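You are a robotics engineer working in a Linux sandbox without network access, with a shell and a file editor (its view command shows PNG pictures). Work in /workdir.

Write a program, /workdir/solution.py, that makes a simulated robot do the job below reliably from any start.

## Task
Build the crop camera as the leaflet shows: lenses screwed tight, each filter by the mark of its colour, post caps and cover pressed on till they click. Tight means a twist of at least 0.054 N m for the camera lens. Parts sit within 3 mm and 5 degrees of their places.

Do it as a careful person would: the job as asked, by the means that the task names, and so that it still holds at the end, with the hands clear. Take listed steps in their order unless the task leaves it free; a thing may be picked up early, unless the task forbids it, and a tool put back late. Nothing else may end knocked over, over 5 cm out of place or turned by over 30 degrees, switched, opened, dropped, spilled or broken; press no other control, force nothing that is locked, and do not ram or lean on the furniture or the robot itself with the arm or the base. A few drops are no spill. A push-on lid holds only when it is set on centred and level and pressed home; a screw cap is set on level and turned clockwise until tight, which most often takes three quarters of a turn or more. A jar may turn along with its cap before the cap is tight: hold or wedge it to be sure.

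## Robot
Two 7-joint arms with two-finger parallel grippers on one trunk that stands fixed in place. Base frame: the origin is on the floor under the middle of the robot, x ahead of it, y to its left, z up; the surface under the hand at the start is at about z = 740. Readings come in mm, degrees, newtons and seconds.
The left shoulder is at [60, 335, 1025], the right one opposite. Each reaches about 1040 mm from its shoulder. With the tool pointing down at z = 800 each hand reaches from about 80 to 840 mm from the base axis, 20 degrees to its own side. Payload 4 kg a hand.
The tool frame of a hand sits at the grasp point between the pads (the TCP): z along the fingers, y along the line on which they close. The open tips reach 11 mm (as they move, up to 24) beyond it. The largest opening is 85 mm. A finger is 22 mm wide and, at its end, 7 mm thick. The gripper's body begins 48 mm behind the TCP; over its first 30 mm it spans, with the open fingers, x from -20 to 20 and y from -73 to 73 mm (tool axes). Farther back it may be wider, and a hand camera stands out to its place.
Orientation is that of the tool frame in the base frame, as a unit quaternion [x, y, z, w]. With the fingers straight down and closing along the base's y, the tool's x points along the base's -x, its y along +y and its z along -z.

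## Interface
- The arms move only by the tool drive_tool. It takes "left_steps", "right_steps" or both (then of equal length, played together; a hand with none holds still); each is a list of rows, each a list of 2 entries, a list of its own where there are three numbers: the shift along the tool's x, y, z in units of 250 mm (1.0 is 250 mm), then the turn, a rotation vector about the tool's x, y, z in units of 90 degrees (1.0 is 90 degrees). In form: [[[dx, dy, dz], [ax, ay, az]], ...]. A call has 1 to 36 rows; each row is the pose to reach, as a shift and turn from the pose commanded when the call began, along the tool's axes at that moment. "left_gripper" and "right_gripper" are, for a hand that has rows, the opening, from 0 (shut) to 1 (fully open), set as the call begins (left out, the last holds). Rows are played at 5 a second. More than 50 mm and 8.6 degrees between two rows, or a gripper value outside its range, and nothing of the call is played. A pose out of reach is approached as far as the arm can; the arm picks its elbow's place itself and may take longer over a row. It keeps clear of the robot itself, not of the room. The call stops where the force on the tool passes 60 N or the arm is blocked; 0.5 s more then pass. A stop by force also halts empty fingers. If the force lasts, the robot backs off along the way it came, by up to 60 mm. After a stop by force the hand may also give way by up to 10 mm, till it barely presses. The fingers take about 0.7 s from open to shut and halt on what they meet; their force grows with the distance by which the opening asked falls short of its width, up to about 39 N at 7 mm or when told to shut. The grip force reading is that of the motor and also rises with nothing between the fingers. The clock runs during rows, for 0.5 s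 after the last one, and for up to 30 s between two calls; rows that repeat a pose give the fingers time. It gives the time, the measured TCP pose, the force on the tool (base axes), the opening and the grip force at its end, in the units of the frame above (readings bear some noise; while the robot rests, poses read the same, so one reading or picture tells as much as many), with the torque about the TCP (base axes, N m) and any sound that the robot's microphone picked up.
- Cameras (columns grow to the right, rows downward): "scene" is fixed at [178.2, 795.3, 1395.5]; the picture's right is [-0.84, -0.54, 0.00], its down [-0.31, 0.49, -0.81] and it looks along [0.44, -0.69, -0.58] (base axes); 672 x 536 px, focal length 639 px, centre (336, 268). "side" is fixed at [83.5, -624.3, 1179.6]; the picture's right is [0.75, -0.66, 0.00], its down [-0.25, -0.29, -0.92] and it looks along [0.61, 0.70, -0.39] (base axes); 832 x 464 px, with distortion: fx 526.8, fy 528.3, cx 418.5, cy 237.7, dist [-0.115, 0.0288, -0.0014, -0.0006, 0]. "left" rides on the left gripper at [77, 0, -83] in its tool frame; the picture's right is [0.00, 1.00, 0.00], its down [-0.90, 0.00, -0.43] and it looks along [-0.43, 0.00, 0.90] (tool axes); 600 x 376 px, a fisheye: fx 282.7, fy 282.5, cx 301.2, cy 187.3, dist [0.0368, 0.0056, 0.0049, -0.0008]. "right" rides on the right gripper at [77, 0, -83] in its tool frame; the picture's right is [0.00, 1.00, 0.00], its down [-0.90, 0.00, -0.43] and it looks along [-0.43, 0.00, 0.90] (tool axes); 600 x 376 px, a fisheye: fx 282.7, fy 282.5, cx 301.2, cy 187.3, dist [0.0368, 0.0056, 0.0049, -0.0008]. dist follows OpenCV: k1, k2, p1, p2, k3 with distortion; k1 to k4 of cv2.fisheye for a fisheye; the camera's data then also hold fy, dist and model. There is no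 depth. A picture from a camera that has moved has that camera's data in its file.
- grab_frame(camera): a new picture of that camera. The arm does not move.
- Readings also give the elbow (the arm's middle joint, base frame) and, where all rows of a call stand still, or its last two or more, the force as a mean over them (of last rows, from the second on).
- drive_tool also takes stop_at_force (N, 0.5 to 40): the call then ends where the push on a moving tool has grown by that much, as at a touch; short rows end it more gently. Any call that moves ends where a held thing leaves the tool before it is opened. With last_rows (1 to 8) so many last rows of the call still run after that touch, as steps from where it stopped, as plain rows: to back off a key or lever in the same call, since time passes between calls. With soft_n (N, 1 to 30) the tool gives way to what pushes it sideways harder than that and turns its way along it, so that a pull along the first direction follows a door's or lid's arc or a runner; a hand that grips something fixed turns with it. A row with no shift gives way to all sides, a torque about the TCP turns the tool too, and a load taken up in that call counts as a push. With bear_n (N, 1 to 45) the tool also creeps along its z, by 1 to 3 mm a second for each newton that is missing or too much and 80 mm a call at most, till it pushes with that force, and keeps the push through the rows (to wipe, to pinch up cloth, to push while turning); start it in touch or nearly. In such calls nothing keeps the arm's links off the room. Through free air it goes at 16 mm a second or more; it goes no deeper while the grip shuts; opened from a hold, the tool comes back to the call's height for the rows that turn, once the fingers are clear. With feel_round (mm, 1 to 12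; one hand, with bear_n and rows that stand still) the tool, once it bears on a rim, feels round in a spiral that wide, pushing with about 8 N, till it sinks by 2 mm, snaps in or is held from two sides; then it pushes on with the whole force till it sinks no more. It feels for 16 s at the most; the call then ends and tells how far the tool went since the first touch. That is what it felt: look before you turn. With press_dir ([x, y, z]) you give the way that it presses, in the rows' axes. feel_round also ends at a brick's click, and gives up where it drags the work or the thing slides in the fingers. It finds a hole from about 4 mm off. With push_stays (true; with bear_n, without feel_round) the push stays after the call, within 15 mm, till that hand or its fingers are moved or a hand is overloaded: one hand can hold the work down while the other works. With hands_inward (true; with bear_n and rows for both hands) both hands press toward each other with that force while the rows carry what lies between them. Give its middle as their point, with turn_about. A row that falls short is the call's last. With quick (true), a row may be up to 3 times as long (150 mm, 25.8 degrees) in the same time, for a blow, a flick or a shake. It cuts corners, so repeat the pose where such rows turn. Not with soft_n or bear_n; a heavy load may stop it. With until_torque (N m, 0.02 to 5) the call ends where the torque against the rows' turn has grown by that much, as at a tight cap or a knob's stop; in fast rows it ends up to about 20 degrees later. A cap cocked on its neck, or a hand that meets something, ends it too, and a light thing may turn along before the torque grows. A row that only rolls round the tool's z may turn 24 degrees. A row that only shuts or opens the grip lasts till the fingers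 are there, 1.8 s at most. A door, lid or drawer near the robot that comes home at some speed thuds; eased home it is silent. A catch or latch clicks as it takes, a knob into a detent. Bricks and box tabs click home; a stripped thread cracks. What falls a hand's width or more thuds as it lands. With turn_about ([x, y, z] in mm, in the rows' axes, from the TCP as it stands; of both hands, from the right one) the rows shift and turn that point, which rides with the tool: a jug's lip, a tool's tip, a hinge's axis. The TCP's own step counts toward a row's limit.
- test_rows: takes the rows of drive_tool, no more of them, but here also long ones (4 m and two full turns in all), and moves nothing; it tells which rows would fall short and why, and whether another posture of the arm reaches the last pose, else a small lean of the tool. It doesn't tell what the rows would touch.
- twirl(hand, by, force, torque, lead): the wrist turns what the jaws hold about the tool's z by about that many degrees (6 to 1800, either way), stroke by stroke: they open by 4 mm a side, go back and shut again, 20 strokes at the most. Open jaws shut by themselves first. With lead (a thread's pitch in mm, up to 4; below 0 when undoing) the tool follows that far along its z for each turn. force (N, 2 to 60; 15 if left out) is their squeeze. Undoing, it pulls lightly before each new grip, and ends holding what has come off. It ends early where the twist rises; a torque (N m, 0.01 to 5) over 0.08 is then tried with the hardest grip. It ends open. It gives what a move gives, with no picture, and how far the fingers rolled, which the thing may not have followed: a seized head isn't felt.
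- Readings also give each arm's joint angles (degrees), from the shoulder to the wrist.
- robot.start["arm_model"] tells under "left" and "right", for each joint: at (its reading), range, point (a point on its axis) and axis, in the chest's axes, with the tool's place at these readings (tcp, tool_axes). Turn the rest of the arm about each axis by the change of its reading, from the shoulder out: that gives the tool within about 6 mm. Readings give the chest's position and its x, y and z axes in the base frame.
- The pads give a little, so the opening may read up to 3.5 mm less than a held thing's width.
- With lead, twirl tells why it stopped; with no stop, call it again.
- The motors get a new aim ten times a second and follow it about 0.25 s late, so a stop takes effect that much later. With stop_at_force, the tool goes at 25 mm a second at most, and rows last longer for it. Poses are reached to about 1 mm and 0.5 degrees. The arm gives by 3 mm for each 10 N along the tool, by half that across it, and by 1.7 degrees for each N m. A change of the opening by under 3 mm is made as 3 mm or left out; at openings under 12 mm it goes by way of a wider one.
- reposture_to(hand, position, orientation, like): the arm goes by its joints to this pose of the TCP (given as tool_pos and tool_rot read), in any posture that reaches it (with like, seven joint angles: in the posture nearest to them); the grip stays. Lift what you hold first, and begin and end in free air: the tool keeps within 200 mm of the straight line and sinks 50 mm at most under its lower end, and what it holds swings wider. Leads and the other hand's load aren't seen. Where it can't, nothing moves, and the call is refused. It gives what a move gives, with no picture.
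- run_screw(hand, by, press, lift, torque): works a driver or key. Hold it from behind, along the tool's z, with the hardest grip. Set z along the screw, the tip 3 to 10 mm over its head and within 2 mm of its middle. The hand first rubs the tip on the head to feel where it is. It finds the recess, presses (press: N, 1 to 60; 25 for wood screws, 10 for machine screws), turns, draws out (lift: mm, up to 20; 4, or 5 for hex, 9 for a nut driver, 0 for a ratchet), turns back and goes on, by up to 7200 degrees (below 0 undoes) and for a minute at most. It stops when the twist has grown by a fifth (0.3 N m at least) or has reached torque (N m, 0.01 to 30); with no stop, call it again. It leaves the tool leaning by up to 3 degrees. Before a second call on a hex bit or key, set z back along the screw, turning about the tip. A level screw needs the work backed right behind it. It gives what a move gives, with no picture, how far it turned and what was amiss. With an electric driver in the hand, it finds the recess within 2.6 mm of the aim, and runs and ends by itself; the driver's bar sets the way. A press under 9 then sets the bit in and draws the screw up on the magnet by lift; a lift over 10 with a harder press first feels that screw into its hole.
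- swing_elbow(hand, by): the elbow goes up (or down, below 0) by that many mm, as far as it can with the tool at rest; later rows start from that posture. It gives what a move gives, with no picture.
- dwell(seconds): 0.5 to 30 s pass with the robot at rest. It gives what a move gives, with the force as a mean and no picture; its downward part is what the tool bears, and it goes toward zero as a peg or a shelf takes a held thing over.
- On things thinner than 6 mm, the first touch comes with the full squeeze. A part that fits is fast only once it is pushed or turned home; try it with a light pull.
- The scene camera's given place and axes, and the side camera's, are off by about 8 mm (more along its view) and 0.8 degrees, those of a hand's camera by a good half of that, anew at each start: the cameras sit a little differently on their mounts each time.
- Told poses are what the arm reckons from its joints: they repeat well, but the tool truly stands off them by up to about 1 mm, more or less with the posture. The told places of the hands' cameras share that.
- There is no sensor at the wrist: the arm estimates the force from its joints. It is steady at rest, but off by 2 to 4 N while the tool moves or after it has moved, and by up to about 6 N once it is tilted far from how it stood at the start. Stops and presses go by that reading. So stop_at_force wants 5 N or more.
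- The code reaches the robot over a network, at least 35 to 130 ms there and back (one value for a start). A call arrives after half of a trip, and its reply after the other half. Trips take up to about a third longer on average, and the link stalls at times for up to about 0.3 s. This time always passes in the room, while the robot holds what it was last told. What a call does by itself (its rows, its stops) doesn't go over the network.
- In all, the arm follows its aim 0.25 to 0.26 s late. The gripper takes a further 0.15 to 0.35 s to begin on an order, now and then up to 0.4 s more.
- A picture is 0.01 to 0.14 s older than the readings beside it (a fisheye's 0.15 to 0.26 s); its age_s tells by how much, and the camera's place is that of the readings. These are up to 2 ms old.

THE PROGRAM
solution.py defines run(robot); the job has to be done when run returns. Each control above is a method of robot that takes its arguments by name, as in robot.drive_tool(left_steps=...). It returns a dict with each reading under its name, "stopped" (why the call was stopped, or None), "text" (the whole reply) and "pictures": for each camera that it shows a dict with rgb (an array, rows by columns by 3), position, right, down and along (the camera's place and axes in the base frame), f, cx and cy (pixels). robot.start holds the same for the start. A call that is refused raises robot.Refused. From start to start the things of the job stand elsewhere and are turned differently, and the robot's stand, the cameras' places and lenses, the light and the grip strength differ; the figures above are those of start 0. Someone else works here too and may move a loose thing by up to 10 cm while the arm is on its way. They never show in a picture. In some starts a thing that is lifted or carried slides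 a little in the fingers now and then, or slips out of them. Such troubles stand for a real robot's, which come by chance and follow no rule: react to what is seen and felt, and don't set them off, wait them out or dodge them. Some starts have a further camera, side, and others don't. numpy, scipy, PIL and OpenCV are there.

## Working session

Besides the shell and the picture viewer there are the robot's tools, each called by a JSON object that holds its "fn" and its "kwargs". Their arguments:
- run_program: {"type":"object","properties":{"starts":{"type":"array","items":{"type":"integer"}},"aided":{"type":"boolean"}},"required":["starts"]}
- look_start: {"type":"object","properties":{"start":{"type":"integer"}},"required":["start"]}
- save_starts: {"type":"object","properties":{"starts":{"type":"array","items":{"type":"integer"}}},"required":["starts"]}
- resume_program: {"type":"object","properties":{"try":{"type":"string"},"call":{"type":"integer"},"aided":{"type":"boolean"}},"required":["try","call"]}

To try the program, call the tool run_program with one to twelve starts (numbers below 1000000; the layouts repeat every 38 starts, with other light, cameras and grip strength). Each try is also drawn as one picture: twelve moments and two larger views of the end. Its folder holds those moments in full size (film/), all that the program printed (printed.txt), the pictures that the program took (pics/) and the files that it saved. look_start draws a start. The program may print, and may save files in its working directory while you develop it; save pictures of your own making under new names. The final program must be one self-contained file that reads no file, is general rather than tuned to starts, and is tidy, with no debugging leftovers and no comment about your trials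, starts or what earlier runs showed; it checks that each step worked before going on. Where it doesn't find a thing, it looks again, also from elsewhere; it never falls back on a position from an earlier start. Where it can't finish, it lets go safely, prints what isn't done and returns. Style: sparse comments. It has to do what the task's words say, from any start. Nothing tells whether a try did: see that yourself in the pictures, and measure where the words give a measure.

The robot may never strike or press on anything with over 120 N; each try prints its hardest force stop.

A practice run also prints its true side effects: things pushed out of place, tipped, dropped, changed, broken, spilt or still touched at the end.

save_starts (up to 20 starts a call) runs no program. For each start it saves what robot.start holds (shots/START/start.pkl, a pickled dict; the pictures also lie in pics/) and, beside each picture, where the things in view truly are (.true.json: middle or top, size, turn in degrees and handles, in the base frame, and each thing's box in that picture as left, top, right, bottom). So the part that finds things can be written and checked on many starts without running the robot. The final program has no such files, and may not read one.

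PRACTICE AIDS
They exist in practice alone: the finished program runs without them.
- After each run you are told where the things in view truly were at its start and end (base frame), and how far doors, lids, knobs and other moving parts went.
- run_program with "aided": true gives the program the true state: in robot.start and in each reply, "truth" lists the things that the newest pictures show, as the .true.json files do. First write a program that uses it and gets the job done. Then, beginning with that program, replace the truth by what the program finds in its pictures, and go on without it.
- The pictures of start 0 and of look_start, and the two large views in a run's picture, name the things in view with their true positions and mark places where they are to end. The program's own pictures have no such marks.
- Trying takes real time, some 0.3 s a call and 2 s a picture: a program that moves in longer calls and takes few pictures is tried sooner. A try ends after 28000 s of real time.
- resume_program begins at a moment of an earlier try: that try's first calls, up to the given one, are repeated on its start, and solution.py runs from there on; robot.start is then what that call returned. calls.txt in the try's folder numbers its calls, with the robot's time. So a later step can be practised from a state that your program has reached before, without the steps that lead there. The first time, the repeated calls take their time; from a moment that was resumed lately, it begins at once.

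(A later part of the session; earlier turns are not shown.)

```bash
cd /workdir && cat src/d_arm.py src/e_plan.py
```

```text
# ---------------------------------------------------------------- room and arms

@lru_cache(None)
def pad_points(opening):
    gap, tip = opening / 2, fingertip(opening)
    points = [(x, gap + y, tip - back) for x in np.linspace(-11, 11, 7) for y in (0, 3.5, 7) for back in (0,)]
    points += [(x, gap + y, tip - back) for x in (-11, 11) for y in (0, 7) for back in range(4, 40, 4)]
    points += [(x, gap + 11 + back / 7, tip - back) for x in (-8, -3, 3, 8) for back in range(8, 44, 6)]
    return np.vstack([np.array(points) * (1, side, 1) for side in (-1, 1)])


@lru_cache(None)
def body_points(opening):
    points = []
    for block in finger_blocks(opening)[4:]:
        for face in np.split(block, 2):
            for a, b in zip(face, np.roll(face, 1, 0)):
                line = np.linspace(a, b, int(norm(a - b) / 12) + 1, endpoint=False)
                points += [line, line * (0, 1, 1)]
    for z in range(-90, -380, -25):
        points.append(lifted(rim(rod(90 if z > -160 else 130, 0, 0, ANY), 45.0)[0], z))
    points.append(apply(CAMERA, np.array(list(product(range(-24, 25, 12), range(-24, 25, 12), (3, -35))))))
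    return np.unique(np.vstack(points).round(), axis=0)


@lru_cache(None)
def hand_corners(width, opening):
    points = np.vstack([pad_points(width), pad_points(opening)]), body_points(opening)
    return [cloud[ConvexHull(cloud).vertices] for cloud in points]


def way_out(poses):
    """Upward, but never along the line on which the fingers close."""
    closing = poses[..., :3, 1]
    return unit(Z - closing * closing[..., 2:])


def raised(poses, height):
    return at(spot(poses) + way_out(poses) * height, poses)


def clears_table(poses, width, opening):
    pads, body = ((poses[:, 2, :3] @ corners.T).min(1) + poses[:, 2, 3] for corners in hand_corners(width, opening))
    return (pads > TABLE + 0.7) & (body > TABLE + 4)


class Terrain:
    """How high things stand at each place. The finger pads may touch the thing named as skip."""

    CORNER, SIZE = np.array([50, -800]), (1200, 1600)

    def __init__(self, things, skip=None, floor=TABLE):
        self.bare = np.full(self.SIZE, floor, np.float32)
        self.add(self.bare, [thing for thing in things if thing is not skip])
        self.whole = self.add(self.bare.copy(), [thing for thing in things if thing is skip])
        self.widened = {}

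    def cells(self, points):
        cells = np.clip(np.round(points[..., :2] - self.CORNER).astype(int), 0, np.array(self.SIZE) - 1)
        return cells[..., 0], cells[..., 1]

    def add(self, heights, things):
        for thing in things:
            cloud = apply(thing.pose, thing.shape.cloud)
            np.maximum.at(heights, self.cells(cloud), np.float32(cloud[:, 2]))
        return heights

    def headroom(self, poses, points, margin, whole=True):
        """For each pose, the least height of the points over whatever stands within margin of them."""
        if (margin, whole) not in self.widened:
            form = cv2.MORPH_ELLIPSE if 1 < margin < 5 else cv2.MORPH_RECT
            kernel = cv2.getStructuringElement(form, (2 * margin + 1,) * 2)
            self.widened[margin, whole] = cv2.dilate(self.whole if whole else self.bare, kernel)
        placed = apply(poses, points)
        return (placed[..., 2] - self.widened[margin, whole][self.cells(placed)]).min(-1)

    def hover(self, pose, opening):
        """The lowest pose over a grasp at which the fingers have room to open fully."""
        poses = np.array([raised(pose, height) for height in range(32, 99, 6)])
        points = np.vstack([pad_points(gap) for gap in (*range(opening, 85, 12), 85)] + [body_points(85)])
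        return poses[np.append(self.headroom(poses[:-1], points, 7) > 4, True).argmax()]

    def crowding(self, poses, width, opening):
        """A cost for each pose of a hand that opens from width to opening: inf where it would touch."""
        pads = np.vstack([pad_points(width), pad_points(opening)])
        room = self.headroom(poses, pads, 1, False)
        cost = np.where(room > 0.7, 1.5 * np.maximum(2 - room, 0), np.inf)
        free = poses[room > 0.7]
        body = self.headroom(free, body_points(opening), 7)
        cost[room > 0.7] += (1.5 * (self.headroom(free, pads, 2, False) < 0.7)
                             + 1.0 * (self.headroom(free, pads, 4, False) < 0.7)
                             + np.where(body > 4, np.maximum(14 - body, 0) / 5, np.inf))
        return cost


def yaw_of(poses):
    x, z = poses[..., :3, 0], poses[..., :3, 2]
    return heading(-x - x[..., 2:] * (z - Z) / (1 - z[..., 2:]))


class Arm:
    NEAR, REACH = 300, 732

    def __init__(self, robot, side):
        self.robot, self.side = robot, side
        self.sign = 1 if side == "left" else -1
        self.shoulder = np.array(robot.start["chest position"]) + (60, 335 * self.sign, 0)
        self.offset = np.eye(4)
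        self.load = self.width = None
        self.clicked = False
        self.read(robot.start)
        self.aim = self.pose

    def read(self, reply):
        self.pose = shift(reply[self.side + "_tool_pos"])
        self.pose[:3, :3] = Rotation.from_quat(reply[self.side + "_tool_rot"]).as_matrix()
        self.opening = reply[self.side + "_opening"]
        self.force = np.array(reply[self.side + "_force"])
        self.joints = reply[self.side + "_joint angles"]
        self.elbow = reply[self.side + "_elbow"]

    def call(self, name, **arguments):
        try:
            reply = getattr(self.robot, name)(**arguments)
        except self.robot.Refused as refusal:
            raise Trouble(str(refusal))
        self.read(reply)
        self.clicked |= any(sound in reply["text"] for sound in ("snap", "click"))
        return reply

    def lost_load(self):
        return self.load and self.opening < self.width - 4

    def check_load(self):
        if self.lost_load():
            raise Trouble(f"the {self.load.shape.name} slipped out")

    def look(self):
        picture = self.robot.grab_frame(camera=self.side)["pictures"][self.side]
        return View(picture, self.pose, self.opening, self.offset)

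    # reach

    def wrist(self, poses):
        return spot(poses) - 310 * poses[..., :3, 2] - self.shoulder

    def twist(self, poses):
        """The hand's yaw, counted from the middle of the last joint's range."""
        return wrap(yaw_of(poses) - heading(self.wrist(poses)) - 180)

    def strain(self, poses):
        """A cost for each pose: inf where the arm cannot take it, or only with the wrist nearly straight."""
        wrist, pointing = self.wrist(poses), poses[..., :3, 2]
        span = norm(wrist)
        crook = np.arccos(np.clip((span ** 2 - 78000) / (630 * span), -1, 1))
        dip = np.arcsin(wrist[..., 2] / span) - crook
        forearm = unit(wrist * (1, 1, 0)) * np.cos(dip)[..., None] + Z * np.sin(dip)[..., None]
        bend = angle(wrist, pointing) - np.degrees(crook)
        inward = -self.sign * wrist[..., 1]
        fine = ((span < self.REACH) & (span > 330) & (angle(forearm, pointing) < 108) & (bend > 15)
                & (abs(self.twist(poses)) < 160) & (wrist[..., 0] > np.clip(inward, 100, 215)) & (inward < 620))
        return np.where(fine, np.maximum(span - 705, 0) ** 2 / 500 + np.maximum(inward - 335, 0) / 200
                        + np.maximum(30 - bend, 0) / 10, np.inf)

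    def in_reach(self, pose):
        """The pose, moved toward or away from the shoulder as far as the reach calls for."""
        wrist = self.wrist(pose)
        limits = np.sqrt(np.maximum(np.square([self.NEAR, self.REACH]) - wrist[2] ** 2, 0))
        return shift(unit(wrist[:2]) * np.clip(norm(wrist[:2]), *limits) - wrist[:2], 0) @ pose

    def leaning(self, pose, pivot):
        """The pose, tipped about a point as far as the reach calls for."""
        axis = np.cross(Z, unit((self.shoulder - pivot) * (1, 1, 0))) * np.sign(norm(self.wrist(pose)) - 500)
        poses = shift(pivot) @ np.array([turn(axis * lean) for lean in np.arange(0, 25, 0.5)]) @ shift(-pivot) @ pose
        spans = norm(self.wrist(poses[:-1]) + Z * 10)
        return poses[np.append((spans > self.NEAR) & (spans < self.REACH), True).argmax()]

    def overlook(self, point, height, twist, slant, terrain):
        """A pose from which the camera sees the point clear of the fingers."""
        attitude = down(heading(point - self.shoulder) + 180 + twist, 14 - slant)
        sight = (attitude @ CAMERA @ turn(X * 12))[:3, 2]
        eye = point + sight * height / sight[2]
        pose = self.in_reach(self.leaning(at(eye - spot(attitude @ CAMERA), attitude), point))
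        return self.in_reach(shift(Z * self.lift(pose[None], terrain, 85)) @ pose)

    def upright(self, tip, twist, opening):
        """The most upright pose within reach that has the fingertips at tip."""
        return self.leaning(at(tip + Z * fingertip(opening), down(heading(self.shoulder - tip) + twist)), tip)

    def lift(self, poses, terrain, opening):
        """How far each pose must be raised for the hand and its load to be well clear of everything."""
        gaps = {round(self.opening), round(self.opening if opening is None else opening)}
        points = [outline(gap) for gap in gaps for outline in (pad_points, body_points)]
        points = np.vstack(points + ([self.load.hull] if self.load else []))
        floor = apply(poses, points)[..., 2].min(1) - TABLE
        return np.maximum(14 - terrain.headroom(poses, points, 20), 30 - floor).clip(0)

    # moving

    def play(self, rows, end, options):
        """Returns whether a stop that was asked for ended the rows."""
        reply = self.call("drive_tool", **{self.side + "_steps": rows}, **options)
        if not reply["stopped"] and "out of reach" not in reply["text"]:
            self.aim = end
            return False
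        self.aim = self.pose
        if "as was asked" not in reply["text"]:
            raise Trouble(f"{self.side} arm: {reply['stopped'] or 'out of reach'}")
        return True

    def drive(self, poses, opening=None, **options):
        poses = np.array(poses)
        if opening is not None:
            options[self.side + "_gripper"] = float(np.clip(opening / 85, 0, 1))
        while len(poses):
            steps = inverse(self.aim) @ poses[:36]
            turns = Rotation.from_matrix(steps[:, :3, :3]).as_rotvec(degrees=True)
            count = np.append(norm(turns) > 155, True).argmax()
            if self.play(np.stack([spot(steps) / 250, turns / 90], 1)[:count].tolist(), poses[count - 1], options):
                return True
            poses = poses[count:]
        return False

    def line(self, goals, step=45.0, degrees=8.3):
        poses = [self.aim]
        for goal in goals:
            start = poses[-1]
            way, spin = spot(goal) - spot(start), turn_of(goal @ inverse(start))
            count = int(max(norm(way) / step, norm(spin) / degrees)) + 1
            poses += [at(spot(start) + way * k / count, turn(spin * k / count) @ start) for k in range(1, count + 1)]
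        return poses[1:]

    def move(self, goal, step=30.0, opening=None, rest=0):
        self.drive(self.line([goal], step) + [goal] * rest, opening)

    def grip(self, opening):
        self.drive([self.aim], opening)

    def creep(self, goal, force=6.0, step=3.0):
        """Goes straight to the goal unless it meets something. Returns how far it fell short."""
        start, way = self.aim, unit(spot(goal) - spot(self.aim))
        if self.drive(self.line([goal], step), stop_at_force=force):
            self.aim = at(spot(start) + way * ((spot(self.pose) - spot(start)) @ way), goal)
        return (spot(goal) - spot(self.pose)) @ way

    def feel(self, radius, force):
        """Bears down and feels round for the hole."""
        self.call("drive_tool", **{self.side + "_steps": [[[0, 0, 0], [0, 0, 0]]] * 3},
                  bear_n=force, feel_round=radius, press_dir=(-self.aim[2, :3]).tolist())
        self.aim = at(spot(self.pose), self.aim)

    def travel(self, goal, terrain, opening=None):
        """Goes to the goal over whatever stands in the way, keeping the last joint within its range."""
        ends = np.array([self.aim, goal])
        twists = self.twist(ends)
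        if abs(twists[0]) > 120 and twists[0] * self.joints[6] * self.sign > 0:
            twists[0] -= 360 * np.sign(twists[0])
        yaws = twists + heading(self.wrist(ends)) + 180
        leans = np.array([turn_of(swing(-Z, pose[:3, 2])) for pose in ends])
        count = int(max(norm(spot(goal) - spot(self.aim)) / 40,
                        np.hypot(yaws[1] - yaws[0], norm(leans[1] - leans[0])) / 7.7)) + 1
        between = lambda pair: np.linspace(*pair, count + 1)
        path = np.array([at(position, turn(lean) @ down(yaw))
                         for position, lean, yaw in zip(between(spot(ends)), between(leans), between(yaws))])
        lift = self.lift(path, terrain, opening)
        heights = np.pad(path[:, 2, 3] + lift, 1, mode="edge")
        path[:, 2, 3] = np.maximum.reduce([heights[1:-1], heights[:-2] - 12, heights[2:] - 12])
        stations = [self.in_reach(pose) for pose in path[bool(lift[0] < 1):-1 if lift[-1] < 1 else None]]
        self.drive(self.line(stations + [goal]) + [goal] * 2, opening)
        error = self.pose @ inverse(goal)
        if norm(spot(self.pose) - spot(goal)) > 2 or norm(turn_of(error)) > 0.8:
            self.aim = self.pose
            self.move(goal, rest=2)
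        else:
            self.aim = at(spot(goal) + 0.25 * (spot(self.pose) - spot(goal)), turn(turn_of(error) / 2) @ goal)

    def spin(self, degrees, sink=0.0):
        """Turns clockwise about the tool's own axis while going sink along it."""
        shares = np.linspace(0, 1, int(abs(degrees) / 23) + 2)[1:]
        rows = [[[0, 0, sink * share / 250], [0, 0, degrees * share / 90]] for share in shares]
        self.play(rows, self.aim @ shift(Z * sink) @ turn(Z * degrees), {})


# ---------------------------------------------------------------- planning

Grasp = namedtuple("Grasp", "cost arm pose width opening")
Hold = namedtuple("Hold", "frame contact width cost yaws rolls")
Goals = namedtuple("Goals", "poses costs seated")

PITCHES = (0, 8, -8, 15, -15, 22, -22, 30, -30, 35, -35, 40, -40, 50, 55, 60)


def opening_for(width):
    return min(85, round(width) + (10 if width < 40 else 18))


def holds(part):
    """Where the pads can take a part; in each frame, y is the line on which they close."""
    shape, axis = part.shape, part.pose[:3, 2]

    def frame(position, along):
        across = unit(np.cross(Z, along))
        pose = shift(position)
        pose[:3, :3] = np.c_[along, across, np.cross(along, across)]
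        return pose

    def patch(xs, zs, width):
        return np.array([(x, y, z) for y in (-width / 2, width / 2) for x in xs for z in zs], float)

    if shape.round:
        body = shape.solids[0]
        middle = apply(part.pose, Z * (body.top + body.bottom) / 2)
        line = np.linspace(-1, 1, 7) * ((body.top - body.bottom) / 2 - 1.5)
        if abs(axis[2]) > 0.7:
            upright = at(middle, swing(Z, axis * np.sign(axis[2])))
            return [Hold(upright, patch([0], line, 0), shape.width, 0, range(0, 360, 15), [0])]
        ends = frame(part.position + Z * 2.4, unit(np.cross(axis, Z)))
        return [Hold(frame(middle, axis), patch(line, [0], 0), shape.width, 0, (0, 180), (0, 8, -8, 16, -16)),
                Hold(ends, patch((-3, 0, 3), (-1, 1, 2.5), 0), shape.top - shape.bottom, 2, (0, 180), [0])]
    stations, height, levels = {
        BOARD: ([0], 5, (-3, -1, 1, 3)),
        MOUNT: ([25, -25, 38, -38, 55, -55, 75, -75], 0, (-3, -1, 1, 3)),
        COVER: ([0, 25, -25, 50, -50, 75, -75], 8, (-6, 0, 6, 12))}[shape]
    own = float(np.degrees(np.arcsin(part.pose[2, 1])))
    rolls = sorted({0, -own, *(sign * roll - own for roll in (6, 12, 18, 24) for sign in (1, -1))})
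    found = [Hold(part.pose @ shift(x, 0, height), patch((-6, 0, 6), levels, shape.width), shape.width,
                  abs(x) / 40, (0, 180), rolls) for x in stations]
    sockets = [part.pose @ shift(0, y, 6) @ turn(Z * 90) for y in (-18.5, 18.5) if shape is BOARD]
    return found + [Hold(socket, patch((-2, 2), (-2, 0, 2), 18), 18, 5, (0, 180), [0]) for socket in sockets]


def misfit(shape, held):
    """How far a part, held at this pose in the tool frame, is from lying flat between the pads."""
    return abs(90 - angle(held[:3, 2], Y)) if shape.round else 90 - abs(90 - angle(held[:3, 1], Y))


def settled(shape, held, flush=False):
    """A part's pose in the tool frame once the pads have centred it and, if they can, turned it flat."""
    error, pads = misfit(shape, held), shift(0, 0, 18)
    if error < (9 if shape.round else 30 if flush else 2):
        axis = held[:3, 2 if shape.round else 1]
        held = pads @ swing(axis, axis * (1, 0, 1) if shape.round else Y * np.sign(axis[1])) @ inverse(pads) @ held
    across = Y if shape.round else held[:3, 1]
    return shift(Y * ((spot(pads) - spot(held)) @ across) / across[1]) @ held if shape.round or error < 30 else held


def stance(poses):
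    """0: upright, 1: lying, 2: upside down."""
    return np.digitize(angle(poses[..., :3, 2], Z), (45, 135))


def lying(part):
    return part.shape.round and stance(part.pose) == 1


def seat_goals(shape, seat):
    turns = range(0, 360, 10) if shape.round else (0,) if shape is BOARD else (0, 180)
    return Goals(np.array([seat @ turn(Z * yaw) for yaw in turns]), np.zeros(len(turns)), True)


def table_goals(part, terrain, on_table, arms):
    """Free places where a part may be put down for a fresh grip; the nearer to upright, the better."""
    shape = part.shape
    attitudes = [(np.eye(4), 0), (turn(Z * 15), 0), (part.pose, 9 if shape.round else 2)]
    attitudes += [(turn(Y * 90) @ turn(Z * roll), 0) for roll in range(0, 360, 15) if shape.round]
    stances = np.array([resting(shape, (0, 0), turn(Z * yaw) @ attitude).pose
                        for attitude, _ in attitudes for yaw in range(0, 360, 30)])
    stances[stance(stances) == 1, 2, 3] += 2.5
    stance_costs = (np.repeat([cost for _, cost in attitudes], 12) + 11 * stance(stances)
                    + 25 * part.handled * (stance(stances) >= stance(part.pose)))
    places = np.array(list(product(range(340, 700, 30), range(-420, 421, 30))), float)
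    places = places[on_table(places + (0, shape.radius)) & on_table(places - (shape.radius, 0))
                    & on_table(places - (0, shape.radius))]
    favourite = (550, np.clip(part.position[1], -120, 120)) if shape.round else (470, 0)
    poses, costs = [], []
    for place in sorted(places, key=lambda place: norm((place - favourite) * (1, 0.7))):
        moved = shift(place, 0) @ stances
        if any(norm(place - spot(other[0])[:2]) < 45 for other in poses) or terrain.headroom(
                moved[0], np.zeros((1, 3)), 32, False) < -shape.bottom - 1:
            continue
        cost = stance_costs + len(costs) / 4 + later_strain(moved, arms)
        free = np.isfinite(cost) & (terrain.headroom(moved, shape.hull, 32, False) > -1)
        if free.any():
            poses.append(moved[free])
            costs.append(cost[free])
        if len(poses) == 8:
            break
    if not poses:
        raise Trouble("no free place on the table")
    return Goals(np.vstack(poses), np.hstack(costs), False)


def later_strain(stances, arms):
    """A lying part will have to be taken aslant, from its top end."""
    slanted = np.array([down(yaw, 40) for yaw in heading(stances[:, :3, 2])])
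    poses = at(spot(stances) - 18 * slanted[:, :3, 2], slanted)
    return np.where(abs(stances[:, 2, 2]) < 0.7, np.min([arm.strain(poses) for arm in arms], 0), 0)


def choose_goal(arm, shape, held, width, goals, terrain, start, limit=np.inf, leeway=0.0):
    """The cheapest of the goals for a part held so: its cost and the part's pose there."""
    best = np.inf, None
    if goals.seated and misfit(shape, held) > 9:
        return best
    width = round(width)
    opening = width + (6 if width < 40 else 12)
    tools = shift(Z * leeway) @ goals.poses @ inverse(held)
    tilt = angle(tools[:, :3, 2], -Z)
    costs = goals.costs + (tilt / 33) ** 2
    fine = np.flatnonzero((tilt < 80) & (costs < limit))
    fine = fine[clears_table(tools[fine], width, opening)]
    hover = shift(Z * (LEAD[shape] + 22 if goals.seated else 20)) @ tools[fine]
    costs[fine] += arm.strain(tools[fine]) + arm.strain(hover) + abs(arm.twist(hover) - arm.twist(start)) / 200
    fine = fine[costs[fine].argsort()]
    for batch in np.array_split(fine, len(fine) // 40 + 1):
        if not len(batch) or costs[batch[0]] >= min(best[0], limit):
            break
        totals = costs[batch] + terrain.crowding(tools[batch], width, opening)
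        if totals.min() < best[0]:
            best = totals.min(), goals.poses[batch[totals.argmin()]]
    return best


def choose_grasp(arms, part, goals, terrain, preference):
    """The best way to take a part so that it can also be brought to one of the goals."""
    options = []
    for number, hold in enumerate(holds(part)):
        width = round(hold.width)
        tip, opening = fingertip(width), opening_for(width)
        keys = list(product(hold.yaws, PITCHES, hold.rolls))
        attitudes = hold.frame @ np.array([down(*key) for key in keys])
        offsets = np.array([(x, 0, tip - depth) for x in (0, 3, -3, 6, -6) for depth in (0, 1.5, 3, 4.5, 6, 7.5, 10)])
        poses = (attitudes[:, None] @ np.array([shift(-offset) for offset in offsets])).reshape(-1, 4, 4)
        contact = apply(inverse(poses) @ hold.frame, hold.contact)
        grip = np.clip(np.minimum(11 - abs(contact[..., 0]), tip - contact[..., 2]) / 3, 0, 1)
        grip = grip.reshape(len(poses), 2, -1).mean(2).min(1)
        askew = np.degrees(np.arccos(np.minimum(abs(poses[:, :3, 1] @ hold.frame[:3, 1]), 1))) * (not part.shape.round)
        tilt, roll = angle(poses[:, :3, 2], -Z), np.degrees(np.arcsin(abs(poses[:, 2, 1])))
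        base = (hold.cost + np.where(grip > 0.3, 6 * (1 - grip), np.inf) + tilt / 35 + (tilt / 45) ** 2
                + roll / 10 + askew / 3 + np.tile(abs(offsets[:, 0]), len(keys)) / 12)
        strains = [arm.strain(poses) + arm.strain(raised(poses, 50)) + preference(arm, poses) for arm in arms]
        fine = np.isfinite(base + np.min(strains, 0)) & clears_table(poses, width, opening)
        base[~fine] = np.inf
        base[fine] += terrain.crowding(poses[fine], width, opening)
        fine &= np.isfinite(base)
        base[fine] += terrain.crowding(raised(poses[fine], 12), opening, opening)
        for arm, strain in zip(arms, strains):
            for k in np.flatnonzero(np.isfinite(base + strain)):
                alike = keys[k // len(offsets)][len(hold.yaws) > 2:]
                options.append((Grasp(base[k] + strain[k], arm, poses[k], width, opening),
                                (arm, number, alike, k % len(offsets))))
    best, tried = Grasp(np.inf, *[None] * 4), set()
    for grasp, kind in sorted(options, key=lambda option: option[0].cost):
        limit = best.cost - grasp.cost - 0.5
        if goals.costs.min() > limit or len(tried) > 1200:
            break
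        if kind not in tried:
            tried.add(kind)
            held = settled(part.shape, inverse(grasp.pose) @ part.pose)
            cost, _ = choose_goal(grasp.arm, part.shape, held, grasp.width, goals, terrain, grasp.pose, limit)
            best = grasp._replace(cost=grasp.cost + cost) if cost < limit else best
    return best
```

```bash
cd /workdir && sed -n 1,280p src/f_job.py
```

```text
# ---------------------------------------------------------------- the job

STOCK = {COVER: 1, RACK: 1, BOARD: 1, MOUNT: 1, TRAY: 1, **dict.fromkeys(FILTERS.values(), 1), CAP: 2, LENS: 4}
OUTLOOKS = ((0, 12, 490, 230), (90, 15, 600, 300), (180, 20, 720, 260))


def apart(a, b):
    """How far two poses differ, with a degree counted as a millimetre."""
    return norm(spot(a) - spot(b)) + np.degrees(np.arccos(np.clip(
        ((a[..., :3, :3] * b[..., :3, :3]).sum((-1, -2)) - 1) / 2, -1, 1)))


class Job:
    def __init__(self, robot):
        self.arms = [Arm(robot, side) for side in ("left", "right")]
        self.busy = None
        self.built, self.loose = [], []
        self.on_table = None

    @property
    def frame(self):
        return self.built[1].pose

    def things(self, without=None):
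        return [thing for thing in self.built + self.loose if thing is not without]

    def known(self, shape):
        return [thing for thing in self.loose if thing.shape is shape]

    def missing(self, shape):
        return STOCK[shape] - sum(thing.shape is shape for thing in self.things())

    def terrain(self, skip=None):
        return Terrain(self.things(), skip, TABLE if self.built else TABLE + 60)

    def use(self, arm):
        if self.busy not in (None, arm):
            self.park(self.busy)
        self.busy = arm
        return arm

    def park(self, arm):
        place = np.array([380, 450 * arm.sign, 1000])
        twist = np.clip(arm.twist(arm.aim), -120, 120)
        arm.travel(at(place, down(heading(place - arm.shoulder) + 180 + twist)), self.terrain())

    def nearest_arm(self, point):
        return self.use(min(self.arms, key=lambda arm: max(norm(point - arm.shoulder), 700) - (arm is self.busy)))

    # looking

    def look_around(self, round_=0):
        views = []
        for arm in sorted(self.arms, key=lambda arm: arm is not self.busy):
            for yaw, pitch, x, y in OUTLOOKS:
                attitude = down(arm.sign * (yaw + 20 * (round_ % 2)), pitch)
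                eye = np.array([x, y * arm.sign, 1060]) - (round_ % 3) * np.array([15, 60 * arm.sign, 20])
                self.use(arm).travel(at(eye - spot(attitude @ CAMERA), attitude), self.terrain(), 85)
                views.append((arm, arm.look()))
        return views

    def look_at(self, arm, point, height, twist, slant=0):
        terrain = self.terrain()
        self.use(arm).travel(arm.overlook(point, height, twist, slant, terrain), terrain, 85)
        return arm.look()

    def look_closely(self, arm, part, twist):
        """A cap or filter that lies on its side is seen aslant, so that one of its ends shows."""
        if not lying(part) or part.shape is LENS:
            return self.look_at(arm, part.position, 145 if part.shape.round else 190, np.clip(twist, -140, 140))
        along = wrap(2 * (heading(part.pose[:, 2]) - heading(part.position - arm.shoulder))) / 2
        twists = [turned for turned in (along - 180, along, along + 180) if abs(turned) <= 140]
        return self.look_at(arm, part.position, 130, min(twists, key=lambda turned: abs(turned - twist)), 32)

    def get_bearings(self, round_):
        """Finds the jig, calibrates both hand cameras on it and then finds everything else."""
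        self.built, self.loose = [], []
        for arm in self.arms:
            arm.offset = np.eye(4)
        taken = self.look_around(round_)
        views = [view for _, view in taken]
        self.on_table = table_top(views)
        jig = find_jig(views, self.on_table)
        self.loose = [thing for thing in [find_leaflet(views)] if thing]
        for arm in sorted(self.arms, key=lambda arm: arm is not self.busy):
            twists = np.array([110, 0, -110]) * np.copysign(1, arm.twist(arm.aim))
            close = [self.look_at(arm, jig.position, height, twist) for height, twist in zip((230, 190, 220), twists)]
            arm.offset, jig = camera_offset(close + [view for owner, view in taken if owner is arm], jig)
            note("calibrated", arm.side, spot(arm.offset), turn_of(arm.offset), jig)  # dev
            taken += [(arm, view) for view in close]
        self.built = [jig, Thing(BACK, jig.pose)]
        self.take_stock([View(view.picture, view.tool, view.opening, arm.offset) for arm, view in taken])

    def take_stock(self, views, area=BENCH_AREA):
        """Searches the pictures for the things whose place is not known."""
        for shape in STOCK:
            missing = self.missing(shape)
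            if missing > 0 and shape.round:
                self.loose += find_small(shape, views, self.things(), self.on_table, missing, area)
            elif missing > 0:
                self.loose += find_long(shape, views, self.things(), self.on_table, area)
        note("stock", *self.loose)  # dev

    def search_work(self, shape, views):
        """Looks on top of the work for a part that is missing, or that only seems to lie beside the work."""
        rival = None if self.missing(shape) else self.known(shape)[-1]
        if rival and (rival.quality > 0.6 or not rival.near(self.built[1], 20)):
            return
        for found in find_perched(shape, views, self.things(rival), self.frame):
            if not rival or found.near(rival, 10) and found.quality > rival.quality:
                self.loose = [thing for thing in self.loose if thing is not rival] + [found]
                note("fallen", found, views=views)  # dev

    def update(self, things, views):
        """Measures things anew and forgets those that are gone."""
        for thing in things:
            again = remeasure(thing, nearest_views(views, thing, 2), self.things(thing))
            note("update", again, views=views)  # dev
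            if again.quality > 0.25:
                thing.pose, thing.quality = again.pose, again.quality
            else:
                self.loose.remove(thing)

    def survey(self, round_):
        views = [view for _, view in self.look_around(round_)]
        self.update([thing for thing in self.loose if thing.shape in STOCK], views)
        self.take_stock(views)

    def search(self, arm, point, shape):
        """Looks round a point from two sides for a part, and for whatever else is missing."""
        twist = np.clip(arm.twist(arm.aim), -140, 140)
        views = [self.look_at(arm, point, 240, turned) for turned in (twist, twist - np.copysign(100, twist))]
        self.update([thing for thing in self.loose if thing.shape in LEAD and norm(thing.position - point) < 160
                     and max(view.share_seen(thing) for view in views) > 0.9], views)
        self.take_stock(views, (point[:2] - 280, point[:2] + 280))
        if self.built[0].near(Thing(shape, shift(point)), 30):
            self.search_work(shape, views)

    def inspect(self, arm, part, views):
        """Takes a close look at a part and its neighbours; if it has gone, searches round about."""
        self.update([thing for thing in self.loose if thing is part or (
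            thing.shape in LEAD and thing.near(part, 40) and views[0].share_seen(thing) > 0.9)], views)
        note("evidence", evidence(part, views[0], self.things()))  # dev
        if part in self.loose and evidence(part, views[0], self.things()) < 0.17:
            self.loose.remove(part)
        if part not in self.loose:
            self.search(arm, part.position, part.shape)
            raise Trouble(f"the {part.shape.name} is not where it was")

    def measure_work(self, view, newcomer=None):
        """Finds the camera under construction again, as this arm sees it; a part on its way in does not count."""
        settled_parts = [thing for thing in self.built if thing is not newcomer]
        others = self.things(newcomer) + [newcomer] * bool(newcomer)
        for group, play in ((settled_parts, 2.5), (settled_parts[1:], 0.4)):
            result = fit(group, [view], (play, play, 0.2, 0.05, 0.05, play / 5), others, 2 + play)
            if result.quality > 0.25 and result.count > 50:
                motion = on_jig(result.motion @ self.frame) @ inverse(self.frame)
                for thing in self.built[self.built.index(group[0]):]:
                    thing.pose = motion @ thing.pose
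            note("work", result.quality, result.count, Thing(JIG, self.frame))  # dev
        note(draw=self.built, views=[view], others=others)  # dev

    def measure_load(self, arm, view):
        arm.check_load()
        found = find_load(arm.load.moved(view.tool), view, self.things())
        note("load", found, "change", spot(inverse(view.tool) @ found.pose) - arm.load.position, views=[view])  # dev
        if found.quality > 0.3:
            arm.load = found.moved(inverse(view.tool))
        return arm.load.moved(view.tool)

    # handling

    def plan_grasp(self, parts, seat, preference):
        """The part and grasp that lead to the seat, or else to a better place on the table."""
        plans = []
        for detour, part in product((0, 5), parts):
            if min((plan[0] for plan in plans), default=np.inf) > 6 or not detour:
                terrain = self.terrain(part)
                goals = (table_goals(part, terrain, self.on_table, self.arms) if detour
                         else seat_goals(part.shape, self.frame @ seat))
                grasp = choose_grasp(self.arms, part, goals, terrain, preference)
                plans.append((grasp.cost + detour - part.quality, part, grasp))
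                note("plan", detour, grasp.cost, grasp.arm and grasp.arm.side, grasp.pose)  # dev
        cost, part, grasp = min(plans, key=lambda plan: plan[0])
        if not np.isfinite(cost):
            self.loose = [thing for thing in self.loose if thing not in parts]
            raise Trouble(f"no way to take the {part.shape.name}")
        return part, grasp

    def approach(self, parts, seat):
        """Brings a hand over one of the parts, having looked at that part from two places."""
        part, grasp = self.plan_grasp(parts, seat, lambda arm, poses: 0.5 * (arm is not self.busy))
        overview = axis = None
        for _ in range(7):
            if not overview or lying(part) and abs(part.pose[:3, 2] @ axis) < 0.8:
                axis = part.pose[:3, 2]
                overview = self.look_closely(grasp.arm, part, grasp.arm.twist(grasp.pose))
                self.inspect(grasp.arm, part, [overview])
                continue
            first = grasp
            _, grasp = self.plan_grasp([part], seat, lambda other, poses: 3 * (other is not first.arm) + np.minimum(
                np.maximum(apart(poses, first.pose) - 20, 0) / 15, 3))
            before, arm = part.pose, self.use(grasp.arm)
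            terrain = self.terrain()
            arm.travel(arm.in_reach(terrain.hover(grasp.pose, grasp.opening)), terrain, 85)
            self.inspect(arm, part, [arm.look(), overview])
            if norm(part.position - spot(before)) < 3 and angle(part.pose[:3, 2], before[:3, 2]) < 7:
                pivot = swing(before[:3, 2], part.pose[:3, 2]) if part.shape.round else part.pose @ inverse(before)
                motion = turn(Z * turn_of(pivot)[2]) @ shift(-spot(before))
                return part, grasp._replace(pose=shift(part.position[:2], before[2, 3]) @ motion @ grasp.pose)
        raise Trouble(f"cannot get over the {part.shape.name}")

    def pick(self, parts, seat):
        part, (_, arm, goal, width, opening) = self.approach(parts, seat)
        self.loose.remove(part)
        arm.grip(opening)
        arm.move(raised(goal, 22), 15, rest=1)
        if all(arm.creep(goal) > 2.5 for _ in range(2)):
            raise Trouble(f"the fingers do not get down round the {part.shape.name}")
        arm.grip(0)
        if not -3.5 < arm.opening - width < (2.5 if part.shape.round else 7):
            arm.grip(opening)
            raise Trouble(f"the {part.shape.name} is not in the fingers")
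        arm.load = Thing(part.shape, settled(part.shape, inverse(arm.pose) @ part.pose, arm.opening < width + 0.3))
        arm.width = width
        arm.drive([raised(goal, height) for height in (4, 9, 16, 26, 38, 38, 38)])
        self.measure_load(arm, arm.look())
        return arm

    def choose(self, arm, goals):
        """Where the held part can be brought, or None. A deep grip may have to let go of it a little higher."""
        terrain, load = self.terrain(), arm.load
        for leeway in (0, 1.2) if goals.seated else (0, 1.2, 3, 6, 12):
            _, goal = choose_goal(arm, load.shape, load.pose, arm.width, goals, terrain, arm.aim, leeway=leeway)
            note("goal", _, goal @ inverse(arm.load.pose) if goal is not None else None)  # dev
            if goal is not None:
                return goal

    def let_go(self, arm):
        """Opens and draws back. Returns the part where it was left."""
        part, arm.load = arm.load.moved(arm.pose), None
        arm.grip(arm.width + (7 if arm.width < 40 else 14))
        arm.drive(arm.line([raised(arm.aim, 45)], 10))
        return part

    def put_down(self, arm):
        """Sets the held part down on a free place or, failing that, right where it is."""
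        for _ in range(3):
            goal = self.choose(arm, table_goals(arm.load.moved(arm.aim), self.terrain(), self.on_table, self.arms))
            if goal is None:
                break
            hover = shift(Z * 20) @ goal @ inverse(arm.load.pose)
            arm.travel(hover, self.terrain())
            self.measure_load(arm, arm.look())
            if apart(shift(Z * 20) @ goal @ inverse(arm.load.pose), hover) < 12:
                break
        if goal is not None:
            arm.move(shift(Z * 15) @ goal @ inverse(arm.load.pose))
        arm.creep(shift(Z * (TABLE - 8 - arm.load.moved(arm.aim).hull[:, 2].min())) @ arm.aim, 5)
        part = self.let_go(arm)
        note("DETOUR", part.shape.name)  # dev
        part.handled = True
        self.loose.append(part)

    def line_up(self, arm, seat):
        """Brings the held part just over its seat. Returns the tool's pose with the part seated, or None."""
        shape = arm.load.shape
        for _ in range(4):
            goal = self.choose(arm, seat_goals(shape, self.frame @ seat))
            if goal is None:
                return None
            local = inverse(self.frame) @ goal

            def tool(height):
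                return shift(Z * height) @ self.frame @ local @ inverse(arm.load.pose)

            def measure():
                view = arm.look()
```

```bash
cd /workdir && sed -n 281,545p src/f_job.py
```

```text
                self.measure_work(view, self.measure_load(arm, view))

            # From right above, the cover hides the work.
            if shape is COVER:
                arm.travel(arm.in_reach(shift(self.frame[:3, 1] * -70) @ tool(LEAD[shape] + 22)), self.terrain())
                measure()
            arm.travel(tool(LEAD[shape] + 22), self.terrain())
            for height in (LEAD[shape] + 6, LEAD[shape] + 4):
                before = tool(0)
                measure()
                if apart(tool(0), before) > 10:
                    break
                arm.move(tool(height), 10, rest=2)
            else:
                return tool(0)
        raise Trouble(f"the {shape.name} does not stay put in the fingers")

    def set_in(self, arm, seat):
        """Lowers the held part into its seat, unless the grip does not allow that."""
        shape = arm.load.shape
        slack = {LENS: 0.7, COVER: 3}.get(shape, 2.2)
        for _ in range(2):
            tool = self.line_up(arm, seat)
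            if tool is None:
                return False
            for force in (6, 11):
                arm.creep(shift(Z * -5) @ tool, force, 2)
                arm.check_load()
                note("down", arm.pose[2, 3] - tool[2, 3])  # dev
                if arm.pose[2, 3] - tool[2, 3] < slack:
                    return True
            arm.feel(3, 12)
            note("felt", spot(arm.pose) - spot(tool))  # dev
            # A lens that has found its thread would take the mount along if it were drawn back.
            allowance = 9 if shape is LENS else slack
            if arm.pose[2, 3] - tool[2, 3] < allowance and norm(arm.pose[:2, 3] - tool[:2, 3]) < 6:
                return True
            arm.move(shift(Z * (LEAD[shape] + 22)) @ at(spot(arm.pose), tool), 8)
        raise Trouble(f"the {shape.name} does not go in")

    def check_seat(self, arm, part):
        """Makes sure by sight that a part sits where it should; one that is a little cocked is pressed down."""
        shape, twist = part.shape, np.clip(arm.twist(arm.aim), -140, 140)
        arm.move(arm.aim, opening=85, rest=4)
        for turned in (None, twist, twist - np.copysign(90, twist)):
            view = arm.look() if turned is None else self.look_at(arm, part.position, 140 + shape.length / 4, turned)
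            if facing(part, view) < 0.45:
                continue
            self.measure_work(view, part)
            found = refine(part, [view], (2, 2, 2, 3, 3, 2), self.things(part), 4)
            error = found.position - part.position
            seen = found.quality > 0.3 and likeness(found, [view]) > 0.5 if shape.round else found.quality > 0.2
            note("check", found, error, facing(part, view), seen, views=[view])  # dev
            if seen and norm(error) < 4.5:
                if norm(error[:2]) < 2.5 and angle(found.pose[:3, 2], Z) < (12 if shape is LENS else 4):
                    return True
                self.press(arm, part, 12)
            note("UNSURE")  # dev
        return False

    def recover(self):
        """Gets the working hand clear and empty, and looks for what it may have lost."""
        arm = self.busy
        arm.aim = arm.pose
        lost = arm.lost_load()
        if lost:
            lost, arm.load = arm.load.moved(arm.pose), None
        if not arm.load:
            arm.grip(arm.opening + 6)
        if arm.pose[2, 3] < TABLE + 110:
            arm.move(arm.in_reach(raised(arm.pose, 40)), 12)
        if arm.load:
            self.put_down(arm)
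        if lost:
            self.search(arm, np.r_[lost.position[:2], TABLE], lost.shape)

    def persist(self, step, tries):
        """Runs a step until it works."""
        for round_ in range(tries):
            try:
                if round_:
                    self.recover()
                return step(round_)
            except Trouble as trouble:
                note("TROUBLE", str(trouble))  # dev
                last = trouble
        raise last

    # the steps

    def locate(self, shape, round_):
        """Looks over the whole table, and then on top of the work, for parts of a kind."""
        self.survey(round_)
        if self.missing(shape):
            self.search(self.nearest_arm(spot(self.frame)), spot(self.frame), shape)

    def bring(self, shape, seat):
        """Brings a part of that kind to a seat, by way of the table if it has to be turned or taken anew."""
        for _ in range(4):
            if not self.known(shape):
                raise Trouble(f"the {shape.name} is not found")
            for part in self.known(shape):
                if norm(part.position - spot(self.frame @ seat)) < 3 and angle(part.pose[:3, 2], Z) < 6 and shape.round:
                    self.loose.remove(part)
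                    return
            arm = self.pick(self.known(shape), seat)
            if self.set_in(arm, seat):
                self.let_go(arm)
                return
            self.put_down(arm)
        raise Trouble(f"no grip is found that brings the {shape.name} to its place")

    def fit_part(self, shape, place):
        seat = shift(place, 0, SEATS[shape][0])

        def attempt(round_):
            if round_ % 4 == 3 or round_ and self.missing(shape) or not self.known(shape):
                self.locate(shape, round_)
            self.bring(shape, seat)
            part = Thing(shape, self.frame @ seat)
            self.built.append(part)
            if not self.check_seat(self.busy, part):
                self.reject(part)
                raise Trouble(f"the {shape.name} does not sit in its place")
            return part

        return self.persist(attempt, 9)

    def reject(self, part):
        self.built.remove(part)
        self.search(self.busy, part.position, part.shape)

    def install(self, shape, place, fasten):
        """Fits a part and fastens it. One that will not fasten is taken out and fitted anew."""
        def attempt(round_):
            part = self.fit_part(shape, place)
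            try:
                fasten(part)
            except Trouble:
                self.recover()
                self.reject(part)
                raise
            part.pose = part.pose @ shift(Z * np.diff(SEATS[shape]))

        self.persist(attempt, 3)

    def press(self, arm, part, force):
        """Presses on a part with the shut fingertips, up to that force or until something clicks."""
        twist = np.clip(arm.twist(arm.aim), -140, 140)
        pose = arm.upright(part.position + Z * part.shape.top, twist, 0)
        arm.travel(shift(Z * 20) @ pose, self.terrain(), 0)
        arm.creep(shift(Z * -6) @ pose, step=2)
        while not arm.clicked and norm(arm.force) < force and arm.pose[2, 3] > pose[2, 3] - 8:
            arm.move(shift(Z * -3.5) @ arm.aim, 1.5, rest=1)
        arm.move(shift(Z * 25) @ pose, 8)

    def press_home(self, part):
        def attempt(round_):
            if not any(arm.clicked for arm in self.arms):
                self.press(self.nearest_arm(part.position), part, 50)
            if not any(arm.clicked for arm in self.arms):
                raise Trouble(f"the {part.shape.name} does not click")

        self.persist(attempt, 2)
        for arm in self.arms:
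            arm.clicked = False

    def tighten(self, lens):
        """Runs a lens down its thread in long strokes, then twists it tight."""
        strokes = [0, 1, 2, 3]

        def attempt(round_):
            arm = self.nearest_arm(lens.position)

            def pose(twist, depth):
                return arm.upright(lens.position + Z * (2 - depth), twist, 18)

            def slant(twist):
                """How far the fingers are from closing across the mount, where they have most room."""
                return abs(wrap(2 * (yaw_of(pose(twist, 0)) - heading(self.frame[:, 0])))) / 2

            start = min(range(100, 156, 5), key=lambda twist: sum(50 < slant(twist - k) < 76 for k in (0, 255)))
            arm.travel(shift(Z * 30) @ pose(start, 0), self.terrain(), 50)
            self.measure_work(arm.look())
            arm.move(shift(Z * 14) @ pose(start, 0), opening=24, rest=3)
            while strokes:
                self.take_lens(arm, pose(start, 0.7 * strokes.pop(0)))
                arm.spin(255, 0.7)
                arm.grip(23)
                arm.move(shift(Z * 12) @ arm.aim)
                if strokes:
                    arm.spin(-255)
            last = min(range(-70, 111, 5), key=lambda twist: slant(twist - 40))
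            for _ in range(6):
                arm.spin(wrap(arm.twist(arm.aim)) - last)
                self.take_lens(arm, pose(last, 2.8), None)
                reply = arm.call("twirl", hand=arm.side, by=80, force=15, torque=0.15, lead=1)
                arm.aim = arm.pose
                arm.move(shift(Z * 14) @ arm.aim)
                if "rose to the torque" in reply["text"]:
                    return
            raise Trouble("a lens does not come tight")

        self.persist(attempt, 3)

    @staticmethod
    def take_lens(arm, pose, squeeze=15.5):
        arm.move(shift(Z * 12) @ pose)
        if arm.creep(pose, 8, 4) > 3:
            raise Trouble("the fingers do not get down round a lens")
        if squeeze:
            arm.grip(squeeze)
            if abs(arm.opening - LENS.width) > 1.3:
                arm.grip(26)
                raise Trouble("a lens is not in the fingers")

    def read_bands(self, board):
        """The colour of the board's mark at each port."""
        def attempt(round_):
            arm = self.nearest_arm(board.position)
            twist = np.clip(arm.twist(arm.aim) + 70 * round_ * -np.sign(arm.twist(arm.aim)), -140, 140)
            view = self.look_at(arm, board.position, 170, twist)
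            self.measure_work(view)
            marks = read_marks(board, [view])
            order = max(permutations(range(4)), key=lambda rows: marks[rows, range(4)].sum())
            note("marks", marks.round(2).tolist(), order)  # dev
            if np.sort(marks[order, range(4)])[1] < 0.3:
                raise Trouble("the colour marks cannot be read")
            return [list(BANDS.values())[row] for row in order]

        return self.persist(attempt, 4)

    def build(self, todo):
        self.persist(self.get_bearings, 4)
        bands = self.read_bands(self.fit_part(BOARD, 0))
        todo.remove("board")
        self.fit_part(MOUNT, 0)
        todo.remove("lens mount")
        for post in POSTS:
            self.install(CAP, post, self.press_home)
        todo.remove("post caps")
        for port in PORTS:
            self.install(LENS, port, self.tighten)
        todo.remove("lenses")
        for port, tint in zip(PORTS, bands):
            self.fit_part(FILTERS[tint], port)
        todo.remove("filters")
        self.install(COVER, 0, self.press_home)
        todo.remove("cover")


def run(robot):
    job = Job(robot)
    todo = ["board", "lens mount", "post caps", "lenses", "filters", "cover"]
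    try:
        job.build(todo)
    except Exception as trouble:
        print(f"Stopped: {trouble}. Not done: {', '.join(todo)}.")
        note("CRASH", traceback.format_exc())  # dev
    try:
        if todo:
            job.recover()
        job.park(job.busy)
    except Trouble as trouble:
        print(f"The hand could not be cleared: {trouble}.")
```

```bash
cd /workdir && for i in $(seq 56); do grep -q '^done' v/stock_new.txt && break; sleep 10; done; cat v/stock_new.txt
```

```text
020_start1 ['green filter err 7 q0.48 tilt 0/0', 'post cap err 5 q0.58 tilt 0/0']
026_start2016 ['green filter err 9 q0.49 tilt 0/0', 'red filter err 5 q0.48 tilt 0/0', 'yellow filter err 6 q0.53 tilt 0/0', 'lens err 9 q0.29 tilt 90/90', 'lens err 10 q0.27 tilt 90/90']
```

```bash
cd /workdir && for i in $(seq 56); do grep -q '^done' v/stock_new.txt && break; sleep 10; done; cat v/stock_new.txt; cat tools/build.py; cat tools/ev.sh
```

```text
020_start1 ['green filter err 7 q0.48 tilt 0/0', 'post cap err 5 q0.58 tilt 0/0']
026_start2016 ['green filter err 9 q0.49 tilt 0/0', 'red filter err 5 q0.48 tilt 0/0', 'yellow filter err 6 q0.53 tilt 0/0', 'lens err 9 q0.29 tilt 90/90', 'lens err 10 q0.27 tilt 90/90']
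{'jigfit': '0.815/0.75', 'leaflet': '0.370/0.22', 'cover': '0.784/0.68', 'rack': '0.545/0.41', 'board': '0.631/0.53', 'lens mount': '0.707/0.60', 'tray': '0.633/0.54', 'green filter': '0.772/0.63', 'red filter': '0.835/0.75', 'purple filter': '0.772/0.70', 'yellow filter': '0.791/0.71', 'post cap': '0.839/0.75', 'lens': '0.633/0.48'}
done
import sys,glob
final='final' in sys.argv
s=''.join(open(f).read() for f in sorted(glob.glob('/workdir/src/[a-y]_*.py')))
if final: s=''.join(l for l in s.splitlines(True) if not l.rstrip().endswith('# dev'))
else:
    s+=open('/workdir/src/z_dev.py').read()
    for a in sys.argv[1:]:
        import re;s=re.sub(r'(?m)^%s = .*$'%a.split('=')[0],a.replace('=',' = ',1),s)
compile(s,'solution.py','exec')
open('/workdir/solution.py','w').write(s)
print(len(s.splitlines()),'lines')
#!/bin/bash
for d in /workdir/runs/$1*; do echo "== $(basename $d) $(tail -1 $d/log.txt | sed -e "s/'//g" -e 's/TROUBLE //g' -e 's/the //g' -e 's/; commanded pose is now measured one//g' -e 's/ arm: stopped in row [0-9]* (\(left\|right\) hand)//g' -e 's/real [0-9]* //' | cut -c5-${2:-900})"; done
```

```bash
cd /workdir && python3 tools/build.py && cp -r src src_027
```

```text
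2052 lines
```

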